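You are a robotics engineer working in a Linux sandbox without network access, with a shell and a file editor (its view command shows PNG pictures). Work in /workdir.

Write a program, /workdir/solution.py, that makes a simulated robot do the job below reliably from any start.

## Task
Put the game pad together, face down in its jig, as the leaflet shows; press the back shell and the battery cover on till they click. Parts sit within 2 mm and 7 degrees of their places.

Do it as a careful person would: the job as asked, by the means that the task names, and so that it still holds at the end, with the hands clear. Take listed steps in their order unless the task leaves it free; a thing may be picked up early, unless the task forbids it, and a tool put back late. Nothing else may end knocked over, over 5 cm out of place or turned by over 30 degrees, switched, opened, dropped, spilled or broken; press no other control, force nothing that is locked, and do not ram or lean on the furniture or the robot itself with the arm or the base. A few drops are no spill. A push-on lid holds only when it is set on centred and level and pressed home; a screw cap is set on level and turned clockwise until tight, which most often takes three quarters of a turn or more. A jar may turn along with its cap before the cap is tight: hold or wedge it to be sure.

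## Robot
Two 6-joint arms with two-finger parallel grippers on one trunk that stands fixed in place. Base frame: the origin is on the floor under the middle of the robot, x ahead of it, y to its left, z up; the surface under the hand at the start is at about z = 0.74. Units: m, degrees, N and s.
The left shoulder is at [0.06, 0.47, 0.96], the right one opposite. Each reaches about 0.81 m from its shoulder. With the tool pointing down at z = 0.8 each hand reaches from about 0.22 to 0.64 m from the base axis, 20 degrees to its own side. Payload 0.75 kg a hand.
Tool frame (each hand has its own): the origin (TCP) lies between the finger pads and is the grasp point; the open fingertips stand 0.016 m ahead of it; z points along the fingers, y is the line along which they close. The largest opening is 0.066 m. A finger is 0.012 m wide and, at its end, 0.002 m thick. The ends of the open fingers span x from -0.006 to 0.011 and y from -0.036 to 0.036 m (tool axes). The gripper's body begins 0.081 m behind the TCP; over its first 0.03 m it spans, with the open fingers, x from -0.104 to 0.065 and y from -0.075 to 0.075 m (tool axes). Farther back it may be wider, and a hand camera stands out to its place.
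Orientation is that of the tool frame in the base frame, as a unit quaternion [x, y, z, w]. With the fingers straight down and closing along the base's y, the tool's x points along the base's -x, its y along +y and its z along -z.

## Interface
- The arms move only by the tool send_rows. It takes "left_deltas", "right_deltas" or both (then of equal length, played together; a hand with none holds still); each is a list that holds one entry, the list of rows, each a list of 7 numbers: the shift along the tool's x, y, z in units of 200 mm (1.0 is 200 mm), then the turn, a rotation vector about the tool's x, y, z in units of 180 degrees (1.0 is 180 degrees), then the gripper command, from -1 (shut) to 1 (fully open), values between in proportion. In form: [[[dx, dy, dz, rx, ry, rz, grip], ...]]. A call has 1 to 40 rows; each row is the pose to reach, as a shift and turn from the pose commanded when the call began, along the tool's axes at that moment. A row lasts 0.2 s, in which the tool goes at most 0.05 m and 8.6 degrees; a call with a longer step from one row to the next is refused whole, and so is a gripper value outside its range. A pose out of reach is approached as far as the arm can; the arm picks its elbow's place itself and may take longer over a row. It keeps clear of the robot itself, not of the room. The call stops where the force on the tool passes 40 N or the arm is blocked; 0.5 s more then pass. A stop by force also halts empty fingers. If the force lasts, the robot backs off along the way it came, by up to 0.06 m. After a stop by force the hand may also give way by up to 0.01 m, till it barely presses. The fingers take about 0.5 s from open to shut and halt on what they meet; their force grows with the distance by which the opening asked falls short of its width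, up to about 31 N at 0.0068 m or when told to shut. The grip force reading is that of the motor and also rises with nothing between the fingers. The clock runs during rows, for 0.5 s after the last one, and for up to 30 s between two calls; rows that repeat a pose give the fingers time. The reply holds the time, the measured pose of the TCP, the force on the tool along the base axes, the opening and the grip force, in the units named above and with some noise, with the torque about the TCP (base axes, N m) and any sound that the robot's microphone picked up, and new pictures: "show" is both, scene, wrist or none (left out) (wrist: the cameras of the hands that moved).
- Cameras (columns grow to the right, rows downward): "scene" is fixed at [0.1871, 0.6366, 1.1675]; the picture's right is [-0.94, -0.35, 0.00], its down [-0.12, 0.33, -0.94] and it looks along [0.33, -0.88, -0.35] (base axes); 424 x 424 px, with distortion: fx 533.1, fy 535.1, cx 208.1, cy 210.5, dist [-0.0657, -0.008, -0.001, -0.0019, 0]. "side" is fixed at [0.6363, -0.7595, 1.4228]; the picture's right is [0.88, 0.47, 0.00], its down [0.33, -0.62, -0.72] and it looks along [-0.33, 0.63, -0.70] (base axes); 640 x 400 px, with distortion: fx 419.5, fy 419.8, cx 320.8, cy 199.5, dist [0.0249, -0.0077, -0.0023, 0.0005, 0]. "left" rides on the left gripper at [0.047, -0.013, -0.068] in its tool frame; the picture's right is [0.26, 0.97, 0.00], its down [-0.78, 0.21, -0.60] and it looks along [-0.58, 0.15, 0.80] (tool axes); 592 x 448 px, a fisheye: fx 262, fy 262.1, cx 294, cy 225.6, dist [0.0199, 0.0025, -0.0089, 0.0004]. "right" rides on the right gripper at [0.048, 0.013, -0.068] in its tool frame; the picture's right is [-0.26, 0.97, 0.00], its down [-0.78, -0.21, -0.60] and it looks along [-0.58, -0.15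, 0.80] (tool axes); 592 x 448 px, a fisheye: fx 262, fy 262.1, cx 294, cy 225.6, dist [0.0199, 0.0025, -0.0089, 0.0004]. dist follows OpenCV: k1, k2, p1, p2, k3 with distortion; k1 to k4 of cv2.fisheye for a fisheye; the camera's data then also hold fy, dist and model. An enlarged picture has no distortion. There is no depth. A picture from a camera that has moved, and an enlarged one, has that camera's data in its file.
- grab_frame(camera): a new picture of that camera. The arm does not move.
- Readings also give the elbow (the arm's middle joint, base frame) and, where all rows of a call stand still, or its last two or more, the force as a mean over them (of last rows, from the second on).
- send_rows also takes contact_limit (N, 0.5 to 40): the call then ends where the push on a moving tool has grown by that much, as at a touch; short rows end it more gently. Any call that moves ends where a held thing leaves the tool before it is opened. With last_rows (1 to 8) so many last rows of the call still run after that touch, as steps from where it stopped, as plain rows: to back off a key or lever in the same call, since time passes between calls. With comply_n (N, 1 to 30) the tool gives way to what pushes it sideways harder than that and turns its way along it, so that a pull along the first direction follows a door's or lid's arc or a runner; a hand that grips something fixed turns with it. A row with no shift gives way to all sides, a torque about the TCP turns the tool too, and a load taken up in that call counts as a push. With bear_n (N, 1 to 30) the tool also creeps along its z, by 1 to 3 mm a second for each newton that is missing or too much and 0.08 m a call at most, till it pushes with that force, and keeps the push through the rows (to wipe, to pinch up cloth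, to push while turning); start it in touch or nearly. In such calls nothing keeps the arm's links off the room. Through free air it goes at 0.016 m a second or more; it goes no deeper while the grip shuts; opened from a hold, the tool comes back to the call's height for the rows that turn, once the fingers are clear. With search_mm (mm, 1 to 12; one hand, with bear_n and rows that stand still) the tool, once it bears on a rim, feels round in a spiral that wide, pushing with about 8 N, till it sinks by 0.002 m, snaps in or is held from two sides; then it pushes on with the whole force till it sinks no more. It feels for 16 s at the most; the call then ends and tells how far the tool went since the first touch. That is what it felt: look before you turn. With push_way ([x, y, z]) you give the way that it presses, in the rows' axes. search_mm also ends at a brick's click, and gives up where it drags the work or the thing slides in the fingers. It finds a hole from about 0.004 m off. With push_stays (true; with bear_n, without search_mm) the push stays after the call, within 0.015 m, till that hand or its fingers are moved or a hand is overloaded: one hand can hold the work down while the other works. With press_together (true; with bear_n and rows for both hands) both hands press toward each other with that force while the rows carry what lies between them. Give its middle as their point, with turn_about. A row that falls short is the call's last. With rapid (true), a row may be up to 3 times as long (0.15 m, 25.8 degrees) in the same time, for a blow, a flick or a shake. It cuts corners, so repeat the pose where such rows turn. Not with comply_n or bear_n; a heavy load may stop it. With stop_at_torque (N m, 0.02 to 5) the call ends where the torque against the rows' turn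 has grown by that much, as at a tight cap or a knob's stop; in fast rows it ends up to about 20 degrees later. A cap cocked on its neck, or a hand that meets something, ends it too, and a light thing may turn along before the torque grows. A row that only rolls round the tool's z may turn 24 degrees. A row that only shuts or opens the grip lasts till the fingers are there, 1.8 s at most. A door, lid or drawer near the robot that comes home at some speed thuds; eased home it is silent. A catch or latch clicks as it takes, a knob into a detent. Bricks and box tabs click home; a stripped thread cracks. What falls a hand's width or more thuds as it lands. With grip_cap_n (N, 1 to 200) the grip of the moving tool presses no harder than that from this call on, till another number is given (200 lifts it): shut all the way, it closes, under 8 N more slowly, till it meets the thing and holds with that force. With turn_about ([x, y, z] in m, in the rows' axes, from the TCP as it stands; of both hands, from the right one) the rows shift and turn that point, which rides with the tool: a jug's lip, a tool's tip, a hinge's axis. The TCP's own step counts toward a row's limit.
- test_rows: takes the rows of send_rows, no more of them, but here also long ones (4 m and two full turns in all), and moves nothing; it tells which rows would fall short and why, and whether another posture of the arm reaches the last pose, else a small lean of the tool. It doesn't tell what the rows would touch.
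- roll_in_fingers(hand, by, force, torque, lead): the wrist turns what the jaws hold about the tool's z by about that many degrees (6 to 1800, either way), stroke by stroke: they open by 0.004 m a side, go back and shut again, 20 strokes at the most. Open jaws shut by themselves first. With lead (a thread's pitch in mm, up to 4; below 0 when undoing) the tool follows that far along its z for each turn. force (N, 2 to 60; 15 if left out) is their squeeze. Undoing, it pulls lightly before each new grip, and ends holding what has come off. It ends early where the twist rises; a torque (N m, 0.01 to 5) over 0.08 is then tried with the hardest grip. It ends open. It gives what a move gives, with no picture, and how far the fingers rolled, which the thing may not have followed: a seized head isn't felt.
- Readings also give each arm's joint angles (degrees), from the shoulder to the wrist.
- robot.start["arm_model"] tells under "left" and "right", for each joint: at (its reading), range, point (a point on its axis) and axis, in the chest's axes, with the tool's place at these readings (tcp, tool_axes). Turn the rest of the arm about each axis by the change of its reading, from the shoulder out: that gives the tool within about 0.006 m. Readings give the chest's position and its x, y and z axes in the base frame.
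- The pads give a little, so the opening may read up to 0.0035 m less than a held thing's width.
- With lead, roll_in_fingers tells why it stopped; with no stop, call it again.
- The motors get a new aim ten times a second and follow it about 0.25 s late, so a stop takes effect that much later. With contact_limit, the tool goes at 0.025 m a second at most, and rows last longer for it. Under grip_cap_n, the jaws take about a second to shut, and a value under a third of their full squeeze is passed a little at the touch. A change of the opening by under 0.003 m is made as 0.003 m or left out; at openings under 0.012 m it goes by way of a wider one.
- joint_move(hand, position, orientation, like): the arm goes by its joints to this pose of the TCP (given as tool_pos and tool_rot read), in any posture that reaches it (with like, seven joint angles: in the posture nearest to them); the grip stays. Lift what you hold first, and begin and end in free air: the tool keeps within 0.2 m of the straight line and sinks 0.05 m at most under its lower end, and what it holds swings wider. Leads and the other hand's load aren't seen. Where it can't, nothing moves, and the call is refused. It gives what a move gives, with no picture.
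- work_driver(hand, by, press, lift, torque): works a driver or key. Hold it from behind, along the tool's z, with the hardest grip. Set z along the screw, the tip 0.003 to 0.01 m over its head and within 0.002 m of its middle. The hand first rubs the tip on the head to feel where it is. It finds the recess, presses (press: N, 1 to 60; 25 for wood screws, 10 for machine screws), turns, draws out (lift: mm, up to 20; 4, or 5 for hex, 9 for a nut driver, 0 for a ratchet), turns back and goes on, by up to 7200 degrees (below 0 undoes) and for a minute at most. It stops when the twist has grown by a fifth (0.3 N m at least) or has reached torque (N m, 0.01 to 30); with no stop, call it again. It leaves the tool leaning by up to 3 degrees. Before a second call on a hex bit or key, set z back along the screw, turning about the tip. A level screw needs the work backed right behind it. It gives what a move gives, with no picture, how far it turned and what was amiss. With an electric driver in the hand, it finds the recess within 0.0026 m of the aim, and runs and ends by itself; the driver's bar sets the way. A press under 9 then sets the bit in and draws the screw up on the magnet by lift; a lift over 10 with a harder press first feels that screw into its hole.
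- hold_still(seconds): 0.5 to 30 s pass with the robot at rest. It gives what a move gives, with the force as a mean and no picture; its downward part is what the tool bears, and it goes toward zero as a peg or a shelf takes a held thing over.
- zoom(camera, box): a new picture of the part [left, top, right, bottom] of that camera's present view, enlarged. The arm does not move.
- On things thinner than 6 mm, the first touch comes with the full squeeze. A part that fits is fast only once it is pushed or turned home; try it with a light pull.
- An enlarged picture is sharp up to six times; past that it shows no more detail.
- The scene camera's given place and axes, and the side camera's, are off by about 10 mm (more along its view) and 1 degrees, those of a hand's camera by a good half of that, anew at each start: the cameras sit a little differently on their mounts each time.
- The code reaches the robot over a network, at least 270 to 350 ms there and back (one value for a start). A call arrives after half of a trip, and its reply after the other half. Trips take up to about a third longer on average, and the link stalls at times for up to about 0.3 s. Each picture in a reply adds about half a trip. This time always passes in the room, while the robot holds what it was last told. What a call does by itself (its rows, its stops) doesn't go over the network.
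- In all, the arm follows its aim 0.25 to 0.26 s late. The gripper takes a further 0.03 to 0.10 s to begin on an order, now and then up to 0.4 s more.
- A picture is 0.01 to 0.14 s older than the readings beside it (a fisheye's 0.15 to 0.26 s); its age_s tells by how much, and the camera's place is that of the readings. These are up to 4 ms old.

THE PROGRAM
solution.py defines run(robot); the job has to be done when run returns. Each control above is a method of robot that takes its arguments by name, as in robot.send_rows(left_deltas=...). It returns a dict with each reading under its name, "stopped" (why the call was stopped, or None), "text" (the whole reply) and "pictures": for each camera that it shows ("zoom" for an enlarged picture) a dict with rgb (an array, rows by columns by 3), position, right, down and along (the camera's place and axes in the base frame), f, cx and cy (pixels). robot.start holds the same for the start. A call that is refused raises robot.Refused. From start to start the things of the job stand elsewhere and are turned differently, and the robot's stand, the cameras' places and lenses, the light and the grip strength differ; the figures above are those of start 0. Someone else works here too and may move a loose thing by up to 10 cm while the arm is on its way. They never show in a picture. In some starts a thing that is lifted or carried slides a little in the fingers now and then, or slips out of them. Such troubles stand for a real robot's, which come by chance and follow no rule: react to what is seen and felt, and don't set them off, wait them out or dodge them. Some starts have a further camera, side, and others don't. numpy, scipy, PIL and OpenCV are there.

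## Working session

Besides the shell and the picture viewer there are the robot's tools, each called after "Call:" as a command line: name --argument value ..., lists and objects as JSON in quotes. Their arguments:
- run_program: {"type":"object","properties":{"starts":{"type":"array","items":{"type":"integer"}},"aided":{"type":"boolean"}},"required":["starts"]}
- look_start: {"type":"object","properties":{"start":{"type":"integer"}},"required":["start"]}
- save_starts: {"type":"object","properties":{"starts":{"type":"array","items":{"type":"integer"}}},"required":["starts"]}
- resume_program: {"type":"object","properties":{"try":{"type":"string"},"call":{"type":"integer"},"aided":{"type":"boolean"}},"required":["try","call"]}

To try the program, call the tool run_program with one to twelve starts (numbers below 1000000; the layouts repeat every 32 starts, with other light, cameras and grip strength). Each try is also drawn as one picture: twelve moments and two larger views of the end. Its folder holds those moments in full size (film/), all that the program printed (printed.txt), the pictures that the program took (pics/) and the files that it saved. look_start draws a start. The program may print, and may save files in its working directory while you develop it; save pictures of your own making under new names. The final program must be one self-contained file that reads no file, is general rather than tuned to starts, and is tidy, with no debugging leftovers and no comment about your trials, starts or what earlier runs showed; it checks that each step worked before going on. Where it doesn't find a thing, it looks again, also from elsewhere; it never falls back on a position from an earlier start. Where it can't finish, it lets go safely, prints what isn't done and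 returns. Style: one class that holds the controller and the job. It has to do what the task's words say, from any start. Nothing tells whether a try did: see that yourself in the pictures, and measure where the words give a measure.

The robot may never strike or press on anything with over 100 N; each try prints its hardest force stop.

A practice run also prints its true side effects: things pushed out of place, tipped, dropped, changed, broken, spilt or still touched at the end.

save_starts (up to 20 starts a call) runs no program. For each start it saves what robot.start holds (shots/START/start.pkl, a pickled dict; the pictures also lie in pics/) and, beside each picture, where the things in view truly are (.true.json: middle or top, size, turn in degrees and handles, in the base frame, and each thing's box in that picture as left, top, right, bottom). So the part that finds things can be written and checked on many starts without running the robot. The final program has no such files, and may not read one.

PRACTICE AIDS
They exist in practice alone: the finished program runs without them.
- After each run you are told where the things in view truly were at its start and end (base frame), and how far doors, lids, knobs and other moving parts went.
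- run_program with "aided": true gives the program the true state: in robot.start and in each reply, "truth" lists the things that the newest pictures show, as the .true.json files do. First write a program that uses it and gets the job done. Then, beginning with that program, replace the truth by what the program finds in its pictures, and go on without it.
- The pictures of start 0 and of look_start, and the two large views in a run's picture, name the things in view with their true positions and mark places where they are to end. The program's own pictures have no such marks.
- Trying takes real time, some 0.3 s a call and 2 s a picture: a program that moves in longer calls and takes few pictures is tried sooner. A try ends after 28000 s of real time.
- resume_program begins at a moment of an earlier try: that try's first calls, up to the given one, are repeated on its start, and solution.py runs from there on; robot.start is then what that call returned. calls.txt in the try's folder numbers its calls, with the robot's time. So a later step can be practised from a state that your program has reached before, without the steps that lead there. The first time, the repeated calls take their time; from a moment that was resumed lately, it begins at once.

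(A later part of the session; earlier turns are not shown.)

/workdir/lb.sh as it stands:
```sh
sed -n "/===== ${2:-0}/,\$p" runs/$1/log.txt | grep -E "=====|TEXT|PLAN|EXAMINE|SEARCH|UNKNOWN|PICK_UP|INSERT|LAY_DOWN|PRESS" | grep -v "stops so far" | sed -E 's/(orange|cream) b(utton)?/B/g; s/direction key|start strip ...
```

```bash
cd /workdir && sh lb.sh 034_start12 0; sh lb.sh 034_start46 0; sh lb.sh 034_start3 3
```

```text
138 ===== 0 call 57
 EX True [333 -124 739 y-114 t0]; PICK_UP True; TEXT dropped; SP False [325 -122 753 y-107 t75] 03 -44; EX False [330 -124 739 y-107 t0]; UP directio[ 543 -101 750]6 directio[ 432 -159 755]6; SP False [546 -99 765 y32 t171] 06 35; EX False [542 -100 750 y-56 t0]; SP False [425 -160 769 y-80 t68] 07 112; EX False [432 -159 754 y-73 t0]; UP directio[ 264 -145 740]0 directio[ 550 -104 750]5; SP True [263 -144 750 y-27 t179] 07 295; EX True [263 -144 750 y-27 t179]; PLAN [263 -144 750 y-27 t179] right c53 w31 lNone tilt145 spare [313 -125 757 y30 t100]; PICK_UP True; LAY_DOWN; SP False [308 -119 752 y-147 t75] 02 -91; EX False [313 -125 757 y30 t100]; UP directio[ 319 -135 740]0; EX True [318 -135 739 y-59 t0]; PICK_UP True; INSERT True;
345 ===== 1 call 122
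 EX True [558 -96 740 y-60 t0]; PICK_UP True; LAY_DOWN; EX True [411 -19 740 y-45 t0]; PICK_UP True; INSERT True;
422 ===== 2 B call 159
 EX True [407 -68 739 y-47 t0]; PICK_UP True; LAY_DOWN; EX True [390 -100 740 y-0 t0]; PICK_UP True; INSERT True;
497 ===== 3 B call 193
 SP True [596 -35 740 y-136 t0] 05 118; EX True [596 -35 740 y43 t0]; PICK_UP True; TEXT dropped B; EX True [484 -111 756 y90 t0]; PICK_UP True; INSERT True;
568 ===== 4 B call 223
 EX True [330 -337 740 y-90 t0]; PICK_UP True; TEXT dropped B; SP False [487 -93 762 y-95 t81] 0 73; EX False [483 -92 755 y-148 t0]; UP Bu[494 -94 756]3 Bu[364 95 756]4 Bu[305 17 740]4 Bu[359 111 756]5 Bu[258 209 740]5 Bu[340 106 75; SP False [487 -93 762 y-95 t81] 02 55; EX False [494 -93 755 y-14 t0]; SP False [359 98 761 y-135 t81] 07 -8; EX False [363 94 755 y45 t0]; UP Bu[494 -94 756]3 Bu[297 4 740]4 Bu[314 -10 740]4 Bu[ 318 -395 771]4 Bu[281 28 740]4 Bu[328 22 74; SP False [487 -93 762 y-94 t81] 01 80; EX False [493 -94 755 y0 t0]; SP False [302 2 744 y75 t81] 02 -21; EX False [297 3 739 y45 t0]; SP False [309 -6 744 y-121 t80] 07 -9; EX False [313 -9 739 y0 t0]; UP Bu[410 57 751]2 Bu[414 85 755]4 Bu[494 -96 756]4 Bu[428 125 755]4 Bu[424 115 755]4 Bu[ 495 -243 ; SP False [410 56 762 y-131 t175] 09 45; EX False [410 56 751 y45 t0]; SP False [416 91 758 y168 t79] 04 35; EX False [414 84 754 y45 t0]; SP False [487 -93 762 y-95 t81] 06 65; EX False [493 -95 755 y-90 t0]; SP True [372 -52 739 y-1 t0] 09 104; EX True [372 -52 739 y-90 t0]; PICK_UP True; INSERT True;
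783 ===== 5 B call 296
 SP False [417 46 744 y100 t72] 03 33; EX False [410 45 739 y45 t0]; UP Bu[362 98 756]4 Bu[358 115 756]4 Bu[415 83 755]4 Bu[ 510 -111 745]4 Bu[442 296 740]5 Bu[ 336 -34; SP False [361 96 756 y-136 t5] 04 -17; EX False [362 98 755 y45 t0]; SP False [360 118 763 y-40 t175] 0 -11; EX False [358 115 755 y-45 t0]; UP Bu[494 -94 756]3 Bu[421 54 740]4 Bu[329 38 740]4 Bu[ 303 -414 740]4 Bu[288 26 740]4 Bu[354 115 7; SP False [487 -94 762 y-94 t81] 0 77; EX False [493 -94 755 y0 t0]; PLAN B [421 53 739 y-45 t0] left c14 w13 l7 tilt20 spare [390 20 739 y0 t0]; SP False [415 57 736 y-127 t61] 04 4; EX False [421 53 739 y-45 t0]; SP False [323 40 744 y-106 t80] 06 -11; EX False [328 38 739 y45 t0]; UP Bu[427 121 755]4 Bu[413 86 755]4 Bu[493 -94 756]4 Bu[446 104 751]5 Bu[392 -76 740]5 Bu[ 428 -126; SP False [429 117 757 y31 t79] 09 -2; EX False [426 121 754 y58 t0]; SP False [412 82 760 y-38 t83] 01 28; EX False [413 85 754 y45 t0]; SP False [487 -93 762 y-95 t81] 08 71; EX False [493 -93 755 y-45 t0]; UP Bu[492 -95 759]4 Bu[405 252 740]4 Bu[314 75 740]4 Bu[ 599 -139 780]4 Bu[281 44 740]4 Bu[362 292 ; SP False [487 -93 762 y-95 t81] 0 75; EX False [492 -94 758 y0 t0]; PLAN B [405 252 739 y45 t0] left c12 w13 l7 tilt10 spare [290 -20 739 y0 t0]; SP False [406 257 744 y166 t80] 02 -44; EX False [405 252 739 y45 t0]; SP False [319 73 745 y75 t80] 02 6; EX False [313 74 739 y45 t0]; UP Bu[394 182 756]3 Bu[366 180 756]4 Bu[412 85 755]4 Bu[366 -61 740]4 Bu[496 -96 755]4 Bu[ 443 -281; PLAN B [393 182 755 y56 t0] left c12 w13 l7 tilt10 spare [290 -20 739 y0 t0]; SP False [397 186 763 y118 t93] 0 -25; EX False [393 182 755 y56 t0]; PLAN B [366 180 755 y-63 t0] left c13 w13 l7 tilt10 spare [370 20 739 y0 t0]; SP False [360 181 766 y114 t175] 07 -59; EX False [366 180 755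 y-63 t0]; SP False [416 87 757 y148 t85] 0 -2; EX False [412 84 754 y45 t0]; UP Bu[427 122 755]4 Bu[413 85 755]4 Bu[362 60 740]4 Bu[493 -94 756]4 Bu[448 106 751]5 Bu[728 123 78; SP False [428 120 762 y-24 t178] 09 -9; EX False [426 121 754 y58 t0]; SP False [416 87 757 y148 t85] 07 -8; EX False [413 84 754 y45 t0]; SP False [358 53 744 y-18 t78] 0 0; EX False [362 59 739 y-40 t0]; UP Bu[493 -93 756]3 Bu[368 66 751]4 Bu[364 -51 740]4 Bu[419 -5 740]4 Bu[343 -25 740]4 Bu[ 610 -256 ; SP False [362 60 757 y-43 t90] 0 -74; EX False [368 65 751 y-45 t0]; SP False [358 -49 744 y-106 t80] 01 -23; EX False [363 -51 739 y45 t0];

139 ===== 0 call 57
 EX True [509 386 740 y26 t0]; PICK_UP False; SP False [504 384 753 y-62 t75] 01 66; EX False [509 386 740 y26 t0]; UP directio[584 374 740]0; EX True [583 375 741 y-67 t0]; PICK_UP True; LAY_DOWN; EX True [410 280 740 y-150 t0]; PICK_UP True; INSERT True;
255 ===== 1 call 101
 EX True [303 83 740 y2 t0]; PICK_UP True; TEXT dropped; SP False [303 88 740 y-177 t0] 02 10; EX False [303 88 740 y4 t0]; UP start st[304 57 740]0; SP True [302 61 739 y-154 t0] 02 189; EX True [302 61 739 y26 t0]; PICK_UP True; LAY_DOWN; SP True [407 103 739 y44 t0] 06 163; EX True [407 103 739 y44 t0]; PICK_UP True; INSERT True; SP True [476 47 754 y90 t4] 03 176; EX True [476 47 754 y88 t4]; PICK_UP True; INSERT False; LAY_DOWN; EX True [372 157 740 y29 t0]; PICK_UP True; INSERT True;
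651 ===== 2 B call 254
 EX True [302 -125 739 y-90 t0]; PICK_UP True; LAY_DOWN; EX True [291 20 739 y2 t0]; PICK_UP True; INSERT True;
733 ===== 3 B call 288
 EX True [403 -16 740 y-1 t0]; PICK_UP True; TEXT dropped B; EX True [485 43 756 y-31 t0]; PICK_UP True; INSERT True;
849 ===== 4 B call 334
 EX True [377 -95 740 y-46 t0]; PICK_UP True; LAY_DOWN; EX True [370 -40 740 y1 t0]; PICK_UP True; INSERT True;
944 ===== 5 B call 372
 SP True [391 16 740 y43 t0] 0 109; EX True [391 16 740 y-46 t0]; PICK_UP True; INSERT True;
998 ===== 6 rubber call 392
 EX True [493 296 754 y0 t0]; PICK_UP True; TEXT dropped rubber; PLAN none rubber [484 55 756 y-89 t0]; SP True [487 55 761 y-94 t7] 1 505; EX True [487 55 761 y-94 t7]; PICK_UP True; INSERT True;
1084 ===== 7 rubber call 426
 EX True [493 220 754 y0 t0]; PICK_UP True; INSERT True;
1131 ===== 8 board call 444
 EX True [554 257 754 y-90 t0]; PICK_UP True; TEXT dropped board; PLAN none board [490 21 756 y-89 t0]; SP True [491 21 764 y-90 t4] 05 162; EX True [491 21 764 y-90 t4]; PICK_UP True; INSERT True;
1202 ===== 9 back shell call 477
 EX True [534 -126 741 y29 t0]; PICK_UP True; TEXT dropped back shell; SP False [481 62 766 y90 t2] 0 308; EX False [480 62 764 y91 t0]; UP; UP back she[483 56 765]5; SP False [486 54 766 y-85 t6] 03 356; EX False [482 56 764 y-86 t0]; UP back she[514 26 745]5 back she[485 52 765]5; PLAN none back shell [513 26 745 y49 t0]; SP False [513 26 745 y51 t0] 09 233; EX False [513 26 745 y49 t0]; SP False [486 53 766 y94 t8] 02 342; EX False [484 52 764 y-90 t0]; UP back she[480 56 765]5; UP back she[481 52 765]5; UP back she[469 52 765]5; SP False [468 52 764 y-107 t1] 04 227; EX False [468 52 764 y70 t0]; UP back she[485 70 765]5; SP False [486 68 767 y92 t9] 03 355; EX False [485 69 764 y-86 t0];

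587 ===== 3 B call 229
 UP B[679 -82 740]2 B[503 144 756]5; PLAN none B [679 -82 739 y10 t0]; EX False [679 -82 739 y10 t0]; PLAN B [503 143 755 y45 t0] left c11 w13 l7 tilt10 spare [330 0 739 y0 t0]; SP False [502 143 768 y128 t177] 09 47; EX False [503 143 755 y45 t0]; UP B[679 -84 740]2 B[ 562 -147 745]5 B[362 -88 740]5 B[ 397 -106 740]5 B[382 -65 740]5 B[ 372 -231 ; EX False [678 -83 739 y-45 t0]; SP False [558 -148 747 y-79 t82] 05 10; EX False [561 -147 744 y-49 t0]; SP False [359 -93 744 y-35 t80] 05 -12; EX False [362 -88 739 y-66 t0]; UP B[678 -82 740]2 B[528 145 755]5 B[497 70 756]6 B[539 116 755]6 B[437 145 740]6; EX False [678 -82 739 y0 t0]; PLAN B [528 145 754 y45 t0] left c11 w13 l7 tilt15 spare [330 -20 739 y0 t0]; SP False [522 144 760 y-78 t80] 05 37; EX False [528 145 754 y45 t0]; SP False [499 64 762 y13 t86] 03 8; EX False [497 70 755 y45 t0]; UP B[678 -83 740]2 B[476 143 756]5 B[489 145 756]6 B[625 115 740]6 B[635 -75 780]6 B[728 185 740]6; PLAN B [476 142 755 y26 t0] left c11 w13 l7 tilt10 spare [330 0 739 y0 t0]; SP False [475 142 756 y-62 t2] 05 38; EX False [476 142 755 y26 t0]; PLAN B [489 145 755 y45 t0] left c11 w13 l7 tilt10 spare [330 0 739 y0 t0]; SP False [484 146 760 y-104 t79] 09 47; EX False [489 145 755 y45 t0]; UP B[678 -84 740]2 B[ 390 -357 740]5 B[340 -61 740]5 B[354 -63 740]5 B[ 372 -314 740]5 B[ 312 -106 ; SP False [384 -358 744 y-76 t80] 0 0; EX False [390 -356 739 y45 t0]; SP False [339 -61 740 y-45 t0] 02 -22; EX False [340 -61 739 y-45 t0]; UP B[679 -82 740]2 B[524 75 740]5 B[546 76 755]5 B[590 84 755]6 B[512 52 740]6; PLAN B [524 74 739 y45 t0] left c13 w13 l7 tilt25 spare [330 -40 739 y0 t0]; SP False [529 76 744 y105 t78] 06 14; EX False [524 74 739 y45 t0]; PLAN B [546 75 754 y18 t0] left c12 w13 l7 tilt25 spare [350 -20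 739 y0 t0]; SP False [550 71 759 y47 t79] 09 25; EX False [546 75 754 y18 t0]; UP B[679 -84 740]2 B[ 492 -242 754]5 B[367 39 740]5 B[404 -85 740]5 B[550 -35 755]5 B[ 422 -232 740; SP False [486 -240 758 y-103 t79] 05 14; EX False [491 -242 753 y-45 t0]; SP False [367 39 739 y-134 t0] 04 11; EX False [367 39 739 y-45 t0];
```

```bash
cd /workdir && wc -l core.py && sed -n 1,420p core.py
```

```text
1464 core.py
"""Put the game pad together in its jig.

Lengths are in millimetres. A pose is a 4 x 4 matrix; a part's frame lies in the middle of its
underside, with x along its length and z up. A hand's frame lies between the ends of its
fingers, with the axes of the tool.
"""
from collections import Counter
from contextlib import suppress
from types import SimpleNamespace as Record

import cv2
import numpy as np
from numpy.linalg import inv, norm
from scipy import ndimage
from scipy.optimize import least_squares
from scipy.spatial import ConvexHull
from scipy.spatial.transform import Rotation


# ---------------------------------------------------------------------------- geometry

def rotation(vector):
    return cv2.Rodrigues(np.array(vector, float))[0]


def pose(position=(0, 0, 0), axes=np.eye(3)):
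    matrix = np.eye(4)
    matrix[:3, :3], matrix[:3, 3] = axes, position
    return matrix


def flat(x=0, y=0, z=0, yaw=0):
    """A level pose, turned by yaw degrees."""
    return pose((x, y, z), rotation((0, 0, np.radians(yaw))))


def downward(position, heading, tilt):
    """A hand pose with the fingers leaning from straight down toward the heading."""
    return flat(*position, heading) @ pose(axes=rotation((0, -np.radians(tilt), 0)) @ np.diag([-1.0, 1.0, -1.0]))


def step(change):
    """The pose for a small shift and rotation vector."""
    return pose(change[:3], rotation(change[3:]))


def difference(start, end):
    """The shift and rotation vector from start to end, in the axes of start."""
    relative = inv(start) @ end
    return np.r_[relative[:3, 3], Rotation.from_matrix(relative[:3, :3]).as_rotvec()]


def apply(matrix, points):
    return points @ matrix[:3, :3].T + matrix[:3, 3]


def spread(x, y, z, tilt, yaw, pitch=None):
    """The covariance of a pose from its standard deviations in millimetres and degrees."""
    return np.diag(np.r_[x, y, z, np.radians([tilt, pitch or tilt, yaw])] ** 2)


def carry_spread(covariance, placed):
    """The covariance of a pose in its own axes, from that of the frame in which it is placed."""
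    back = placed[:3, :3].T
    adjoint = np.block([[back, back @ np.cross(placed[:3, 3], np.eye(3))], [np.zeros((3, 3)), back]])
    return adjoint @ covariance @ adjoint.T


def lean(matrix):
    """By how many degrees a pose's z leans from the upright."""
    return np.degrees(np.arccos(np.clip(matrix[..., 2, 2], -1, 1)))


def lowest_tip(hand):
    """The height of the lowest corner of the fingertips."""
    return hand[2, 3] - 5 * abs(hand[2, 0])


def wrap(angle):
    return (angle + np.pi) % (2 * np.pi) - np.pi


def ramp(value, low, high):
    return np.clip((value - low) / (high - low), 0, 1)


def disc(radius):
    return cv2.getStructuringElement(cv2.MORPH_ELLIPSE, (2 * radius + 1,) * 2)


def outline(length, width, radius, z, at=(0, 0), corner_points=9):
    """The points of a level rectangle with round corners."""
    points = []
    for quarter, signs in enumerate([(1, 1), (-1, 1), (-1, -1), (1, -1)]):
        angles = (quarter + np.linspace(0, 1, corner_points)) * np.pi / 2
        centre = np.multiply(signs, (length / 2 - radius, width / 2 - radius)) + at
        points.append(centre + radius * np.c_[np.cos(angles), np.sin(angles)])
    points = np.vstack(points)
    return np.c_[points, np.full(len(points), z)]


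def circle(radius, z, at=(0, 0)):
    return outline(2 * radius, 2 * radius, radius, z, at)


def solid(*outlines, hollow=False):
    """The convex body round some outlines. A hollow one hides nothing."""
    points = np.vstack(outlines)
    planes = np.unique(ConvexHull(points).equations.round(5), axis=0)
    return Record(points=points, planes=planes, hollow=hollow)


def block(length, width, radius, bottom, top, at=(0, 0), bevels=(0, 0), corner_points=9, hollow=False):
    """An upright body, bevelled at the bottom and at the top."""
    levels = [(bevels[0], bottom), (0, bottom + bevels[0]), (0, top - bevels[1]), (bevels[1], top)]
    return solid(*[outline(length - 2 * inset, width - 2 * inset, max(radius - inset, 0.3 * radius), z, at,
                           corner_points) for inset, z in levels], hollow=hollow)


def peg(radius, bottom, top, at=(0, 0), bevels=(0, 0)):
    return block(2 * radius, 2 * radius, radius, bottom, top, at, bevels)


def surface(shape, placed):
    """The corner points of a shape at a pose."""
    return apply(placed, np.vstack([body.points for body in shape.solids]))


def postures(shape):
    """The poses in which a shape can rest on level ground, with its middle over the origin; upright first."""
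    profile = surface(shape, np.eye(4))[:, 1:]
    hull, poses = ConvexHull(profile), []
    for (y, z, offset), (a, b) in zip(hull.equations, hull.simplices):
        if y > -0.01 and norm(profile[a] - profile[b]) > 5.5:
            axes = rotation((-np.arctan2(y, -z), 0, 0))
            poses.append(pose((0, -axes[1, 2] * shape.size[2] / 2, -offset), axes))
    return sorted(poses, key=lean)


# ---------------------------------------------------------------------------- the parts

PINS = [(-24, -18), (24, -18), (-60, 18), (60, 18)]
CATCHES = [(14, 3, (0, -26)), (14, 3, (0, 26)), (3, 14, (-70, 0)), (3, 14, (70, 0))]
DIAMOND = np.array([(12, 0), (0, 12), (-12, 0), (0, -12)])
CROSS = [(x, y) for a, b in [(1, 0), (0, 1), (-1, 0), (0, -1)]
         for x, y in np.array([(13.88, -4.88), (13.88, 4.88), (4.88, 4.88)]) @ [(a, b), (-b, a)]]


# Solids give a part's outline. Marks are borders of its colour and creases are other sharp edges.
SHAPES = {
    'front shell': Record(
        size=(146, 58, 19),
        solids=[block(146, 58, 14.1, 14.9, 19, hollow=True)]
        + [solid(circle(1.5, 18.7, at), circle(1.5, 25.5, at), circle(0.6, 28, at)) for at in PINS],
        marks=[circle(5.64, 16, at) for at in DIAMOND + (42, 0)] + [circle(3.87, 16, (x, -6)) for x in (-9, 9)]
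        + [np.array([(x - 42, y, 16) for x, y in CROSS])],
        creases=[outline(142, 54, 12.1, 19)]),
    'button': Record(
        size=(13, 13, 11.5), marks=[], creases=[circle(6.57, 11)],
        solids=[peg(6.57, 8.7, 11.5, bevels=(0, 0.5)), peg(5.27, 0, 8.7, bevels=(1.2, 0))]),
    'key': Record(
        size=(31, 31, 11.5), marks=[], creases=[circle(15.55, 10.8)],
        solids=[peg(15.55, 8.5, 11.5, bevels=(0, 0.7))]
        + [block(*sides, 0.1, 0, 8.5, bevels=(0.9, 0), corner_points=2) for sides in [(27.1, 9.1), (9.1, 27.1)]]),
    'strip': Record(
        size=(32, 11, 10.4), marks=[], creases=[outline(31.85, 11, 3, 10.1)],
        solids=[block(31.85, 11, 3, 8, 10.4, bevels=(0.4, 0.3))]
        + [peg(3.55, 0, 8, (x, 0), bevels=(0.6, 0)) for x in (-9, 9)]),
    'rubber': Record(
        size=(44, 44, 4), solids=[block(43.9, 43.9, 5.1, 0, 2.45)], creases=[outline(43.9, 43.9, 5.1, 2.45)],
        marks=[circle(2.62, 3.25, at) for at in DIAMOND] + [circle(2, 2.45, (x, -x)) for x in (-18, 18)]),
    'board': Record(
        size=(132, 46, 7), solids=[block(132.1, 45.9, 6, 0.9, 1.5)], creases=[],
        marks=[circle(2, 1.5, at) for at in PINS]),
    'back shell': Record(
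        size=(146, 58, 18),
        solids=[block(146, 58, 14.1, 0, 13.7, bevels=(0, 0.3)), block(46, 29.9, 2, 13.7, 18, hollow=True)],
        marks=[outline(5.1, 6.1, 0.1, 13.9, (x, 0)) for x in (-6.5, 6.5)],
        creases=[outline(42, 26, 0.3, 18), outline(145.7, 57.7, 14, 13.6)]),
    'battery': Record(
        size=(41, 25, 9), marks=[], creases=[],
        solids=[block(40.75, 24.8, 0.9, 0, 9, bevels=(0.7, 0.7), corner_points=2)]),
    'cover': Record(
        size=(50, 34, 12), marks=[], creases=[outline(46.4, 30.4, 0.5, 0), outline(50.3, 34.3, 2.6, 10.5)],
        solids=[block(50.3, 34.3, 2.6, 0, 11.9, bevels=(0, 0.8))]),
}

# What each kind of part looks like: its shape and its colour.
KINDS = {
    'front shell': ('front shell', 'teal'), 'direction key': ('key', 'dark'), 'start strip': ('strip', 'dark'),
    'orange button': ('button', 'orange'), 'cream button': ('button', 'cream'), 'rubber': ('rubber', 'white'),
    'board': ('board', 'green'), 'back shell': ('back shell', 'teal'), 'battery': ('battery', 'yellow'),
    'cover': ('cover', 'teal'),
}

TOPPLING = ('direction key', 'start strip', 'orange button', 'cream button', 'cover')

# The jig with the front shell in it, from the outside in, for keeping the fingers clear.
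JIG = [outline(193.5, 79.2, 2, 4.8), outline(158.8, 70.8, 18, 14.9), outline(146, 58, 14, 19), outline(142, 54, 12, 16),
       *[outline(length, width, 0.5, 23, at) for length, width, at in CATCHES], *[circle(1.5, 28, at) for at in PINS]]

FLOOR = block(146, 58, 14, 1, 16)

# How each shape may be gripped: the force, the heights of the fingertips in its frame (the first is
# preferred) and the grips, each as the hand's heading, the width between the fingers and a shift along the heading.
ALL_ROUND = range(0, 360, 15)
GRIPS = {
    'button': (24, (7.5, 8.7), [(heading, 13, 0) for heading in ALL_ROUND]),
    'key': (24, (7.3, 8.5), [(heading, 31, 0) for heading in ALL_ROUND]),
    'strip': (24, (6.5, 8), [(heading, 32, shift) for heading in (90, 270) for shift in (0, 2.5)] + [(0, 11, 0), (180, 11, 0)]),
    'rubber': (12, (-2, 0), [(heading, 44, shift) for heading in (0, 90, 180, 270) for shift in (0, -8)]),
    'board': (16, (-2, 0), [(heading, 46, shift) for heading in (0, 180) for shift in (18, -18, -35)]),
    'back shell': (16, (6,), [(heading, 58, shift) for heading in (0, 180) for shift in (0, -15, -30)]),
    'battery': (16, (4.5,), [(0, 25, 0), (90, 41, 0), (180, 25, 0), (270, 41, 0)]),
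    'cover': (12, (5,), [(0, 34, 0), (90, 50, 0), (180, 34, 0), (270, 50, 0)]),
}

# Where each shape may be pressed on.
PRESS_SPOTS = {
    'button': [(x, y, 11.5) for x, y in DIAMOND / 4], 'key': [(x, y, 11.5) for x, y in DIAMOND / 2],
    'strip': [(-7, 0, 10.4), (7, 0, 10.4)],
    'rubber': [(-10, 10, 2.5), (10, -10, 2.5)], 'board': [(-48, -4, 1.5), (48, -4, 1.5)],
    'back shell': [(0, 0, 13.9), (-50, 0, 13.7), (50, 0, 13.7)], 'battery': [(-10, 0, 9), (10, 0, 9)],
    'cover': [(0, 0, 11.9), (-14, 0, 11.9), (14, 0, 11.9)],
}

# The leaflet's steps: the part, what it goes onto, its seat there, the turns at which it fits,
# how far above the seat it begins to engage and whether it has to click.
STEPS = [Record(kind=kind, base=base, seat=seat, turns=turns, entry=entry, clicks=clicks)
         for kind, base, seat, turns, entry, clicks in [
    ('direction key', 'front shell', flat(-42, 0, 7.5), (0, 90, 180, 270), 8.5, False),
    ('start strip', 'front shell', flat(0, -6, 8), (0, 180), 8, False),
    ('orange button', 'front shell', flat(30, 0, 7.4), ALL_ROUND, 8.6, False),
    ('orange button', 'front shell', flat(42, -12, 7.4), ALL_ROUND, 8.6, False),
    ('cream button', 'front shell', flat(42, 12, 7.4), ALL_ROUND, 8.6, False),
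    ('cream button', 'front shell', flat(54, 0, 7.4), ALL_ROUND, 8.6, False),
    ('rubber', 'front shell', flat(-42, 0, 19), (0, 180), 9, False),
    ('rubber', 'front shell', flat(42, 0, 19), (90, 270), 9, False),
    ('board', 'front shell', flat(0, 0, 23), (0,), 5, False),
    ('back shell', 'front shell', flat(0, 0, 19), (0, 180), 4.5, True),
    ('battery', 'back shell', flat(0, 0, 13.9), (0, 180), 4.1, False),
    ('cover', 'back shell', flat(0, 0, 13.7), (0, 180), 4.5, True),
]]

TABLE_HEIGHT = 740.0
REST_HEIGHT = 13.5
WORK_RADIUS = 420.0                                          # how far from the jig parts are sought and laid
MAP_CORNER, MAP_SIZE = np.array([200, -560]), (600, 1120)    # the top view: 1 mm a cell, rows along x
JOINTS = [0, 1, 3, 4, 5, 6]                                  # the readings that belong to real joints
SHOULDER, WRIST = 1, [3, 4, 5]
FULL_OPENING = 66.0
VIEW_SHIFTS = [(0, 0), (-55, -35), (35, 55)]                 # for each round of wide pictures
WRIST_TO_TIPS = 216.0
ARM_LENGTH = 606.0
PICK_GAP, RELEASE_GAP = 9.0, 4.0                             # how much wider than a part the fingers open
GOOD_MATCH, FAIR_MATCH = 0.84, 0.7                           # shares of a part's edges that a picture must show
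CROSSING = 70.0                                              # at this height a held part clears the game pad
TOPPLED = 35.0                                               # degrees of lean
RELAY_COST = 9.0
MAX_REACH = 585.0                                            # from the shoulder to the wrist


class Unreachable(RuntimeError):
    """The arm cannot take a pose."""


class GamePadAssembler:
    """Controls both arms and does the job."""

    def __init__(self, robot):
        self.robot = robot
        self.arms = [self.describe_arm(name) for name in ('left', 'right')]
        self.busy = self.arms[1]  # the arm that has the middle of the table
        self.table = TABLE_HEIGHT
        self.shell = None       # the front shell's record, as for a part
        self.parts = []         # the loose ones
        self.fitted = []
        self.sightings = []     # (arm, joint angles, pose of the shell in the camera's frame)
        self.clicked = False    # whether a catch was heard to take since the last part was picked up
        self.mat = None         # which map cells belong to the work area
        self.clutter = None     # how high the things that are no parts may stand, per map cell

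    # ------------------------------------------------------------------------ kinematics

    def describe_arm(self, name):
        start = self.robot.start
        model, chest = start['arm_model'][name], np.array(start['chest position'])
        axes = np.array(model['axis'])[JOINTS]
        points = (np.array(model['point'])[JOINTS] + chest) * 1000
        arm = Record(
            name=name, side=1 if name == 'left' else -1, axes=axes / norm(axes, axis=1)[:, None], points=points,
            shoulder=points[1], zero=np.radians(model['at'])[JOINTS], limits=np.radians(model['range'])[JOINTS],
            home=pose((model['tcp'] + chest) * 1000, Rotation.from_matrix(np.transpose(model['tool_axes'])).as_matrix()),
            aim=None, grip=FULL_OPENING, bias=np.zeros(6), slack=np.zeros(6), errors=np.zeros(12), white=None)
        arm.limits[3], arm.limits[4, 0] = (-2, 2), 0    # the wrist never flips over
        self.read(arm, start)
        picture = start['pictures'][name]
        camera = Rotation.from_matrix(np.transpose([picture['right'], picture['down'], picture['along']]))
        arm.mount = inv(self.forward(arm, arm.q)[0]) @ pose(np.multiply(picture['position'], 1000), camera.as_matrix())
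        arm.tips = inv(arm.mount) @ flat(3, 0, 16)
        return arm

    @staticmethod
    def forward(arm, q):
        """The tool's pose and Jacobian at the given joint readings."""
        chain, axes, points = np.eye(4), [], []
        for axis, point, angle in zip(arm.axes, arm.points, q - arm.zero):
            axes.append(chain[:3, :3] @ axis)
            points.append(apply(chain, point))
            turn = rotation(axis * angle)
            chain = chain @ pose(point - turn @ point, turn)
        tool = chain @ arm.home
        return tool, np.vstack([np.cross(axes, tool[:3, 3] - points).T, np.transpose(axes)])

    def tool_error(self, arm, q, goal):
        tool, jacobian = self.forward(arm, q)
        turn = Rotation.from_matrix(goal[:3, :3] @ tool[:3, :3].T).as_rotvec()
        return np.r_[goal[:3, 3] - tool[:3, 3], turn], jacobian

    def inverse(self, arm, goal, q):
        for _ in range(30):
            error, jacobian = self.tool_error(arm, q, goal)
            if norm(error[:3]) < 0.005 and norm(error[3:]) < 2e-5:
                return q
            change = np.linalg.lstsq(jacobian, error, rcond=1e-6)[0]
            q = q + change * min(1, 0.2 / np.abs(change).max())
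        raise Unreachable('a pose is out of reach')

    def camera_pose(self, arm, q, errors=None):
        """Where the hand camera truly is, given the errors of the joints' zeros and of its mount."""
        errors = arm.errors if errors is None else errors
        return self.forward(arm, q + errors[:6])[0] @ arm.mount @ step(errors[6:])

    def hand_pose(self, arm):
        return self.camera_pose(arm, arm.q) @ arm.tips

    def joints_for(self, arm, hand, near):
        tool = hand @ inv(arm.mount @ step(arm.errors[6:]) @ arm.tips)
        q = self.inverse(arm, tool, near + arm.errors[:6]) - arm.errors[:6]
        if (q < arm.limits[:, 0]).any() or (q > arm.limits[:, 1]).any():
            raise Unreachable('a pose is beyond the range of a joint')
        return q

    @staticmethod
    def reach(arm, hands):
        """How far the wrist is from the shoulder at these hand poses."""
        return norm(hands[..., :3, 3] - WRIST_TO_TIPS * hands[..., :3, 2] - arm.shoulder, axis=-1)

    @staticmethod
    def bearings(arm, hands):
        """The direction from the shoulder to the hand, and the hand's heading from that direction."""
        azimuth = np.arctan2(hands[..., 1, 3] - arm.shoulder[1], hands[..., 0, 3] - arm.shoulder[0])
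        return azimuth, wrap(np.arctan2(-hands[..., 0, 1], hands[..., 1, 1]) - azimuth)

    def strain(self, arm, hands, leeway=0):
        """How awkward the hand poses are for the arm; infinite where it must not go."""
        reach, turn = self.reach(arm, hands), np.degrees(self.bearings(arm, hands)[1])
        wrist = hands[..., :3, 3] - WRIST_TO_TIPS * hands[..., :3, 2] - arm.shoulder
        out = norm(wrist[..., :2], axis=-1)
        droop = np.arccos(np.clip(reach / ARM_LENGTH, 0, 1)) - np.arctan2(wrist[..., 2], out)
        outward = (wrist[..., :2] * hands[..., :2, 2]).sum(-1) / out
        bend = np.degrees(np.arctan2(-hands[..., 2, 2], outward) - droop)
        cost = ((reach - 520).clip(0) / 20) ** 2 + (turn / 80) ** 2 + ((25 - bend).clip(0) / 10) ** 2
        return np.where((reach < MAX_REACH + leeway) & (np.abs(turn) < 135 + leeway) & (bend > 10 - leeway / 2) & (bend < 100), cost, np.inf)

    # ------------------------------------------------------------------------ motion

    def read(self, arm, reply):
        """Take the arm's state from a reply. The joint and tool readings together beat their rounding."""
        q = np.radians(reply[f'{arm.name}_joint angles'])[JOINTS]
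        tool = pose(np.multiply(reply[f'{arm.name}_tool_pos'], 1000),
                    Rotation.from_quat(reply[f'{arm.name}_tool_rot']).as_matrix())
        error, jacobian = self.tool_error(arm, q, tool)
        weights = 1 / np.repeat([0.1, 7e-4], 3)
        system = np.vstack([jacobian * weights[:, None], np.eye(6) / 5.5e-4])
        arm.q = q + np.linalg.lstsq(system, np.r_[error * weights, np.zeros(6)], rcond=None)[0]
        arm.opening = reply[f'{arm.name}_opening'] * 1000

    def dead_band(self, arm, q):
        """How far each joint sags from its aim, and how far the aim must lead to overcome its friction."""
        lever = norm((self.forward(arm, q)[0][:3, 3] - arm.shoulder)[:2]) / 1000
        sag = np.radians([0, 2.8 * lever, 0.32, 0, 0.07, 0]) + arm.bias
        return sag, np.radians([0.16, 0.55 + 1.3 * lever, 0.47, 0.1, 0.2, 0.15]) + arm.slack

    def take_aim(self, arm):
        """Command the arm to stay where it is, so that the commanded pose is known."""
        arm.aim = self.forward(arm, arm.q - self.dead_band(arm, arm.q)[0])[0]
        self.read(arm, self.robot.joint_move(hand=arm.name, position=(arm.aim[:3, 3] / 1000).tolist(),
                                             orientation=Rotation.from_matrix(arm.aim[:3, :3]).as_quat().tolist()))

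    def send(self, arm, aims, **options):
        """Play the tool poses as rows. Returns the last reply; a stop drops the rows after it."""
        rows = []
        for aim in aims:
            last = rows[-1] if rows else arm.aim
            change = difference(last, aim)
            count = int(max(norm(change[:3]) / 45, norm(change[3:]) / 0.14)) + 1
            rows += [last @ step(change * (i + 1) / count) for i in range(count)]
        for batch in np.array_split(rows, -(-len(rows) // 40)):
            deltas = [[*(difference(arm.aim, row) / np.repeat([200, np.pi], 3)).tolist(),
                       2 * float(arm.grip) / FULL_OPENING - 1] for row in batch]
            reply = self.robot.send_rows(**{f'{arm.name}_deltas': [deltas]}, **options)
            self.read(arm, reply)
            self.clicked |= any(sound in reply['text'] for sound in ('snap', 'click'))
            arm.aim = batch[-1]
            astray = difference(self.forward(arm, arm.q)[0], arm.aim)
            if reply['stopped'] or norm(astray[:3]) > 60 or norm(astray[3:]) > 0.25:
                self.take_aim(arm)
                break
        return reply

    def line(self, arm, start, end, pace):
        """Hand poses along a straight line, at most pace apart and closer toward its ends."""
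        swing = sum(self.bearings(arm, end)) - sum(self.bearings(arm, start))
        tilt = difference(start, pose(axes=rotation((0, 0, -swing))) @ end)[3:]
        shift = end[:3, 3] - start[:3, 3]
        count = int(1.5 * max(norm(shift) / pace, abs(swing) / 0.12, norm(tilt) / 0.09)) + 1
        return np.array([pose(start[:3, 3] + shift * share,
                              rotation((0, 0, swing * share)) @ start[:3, :3] @ rotation(tilt * share))
                         for share in (1 - np.cos(np.linspace(0, np.pi, count + 1)[1:])) / 2])
```

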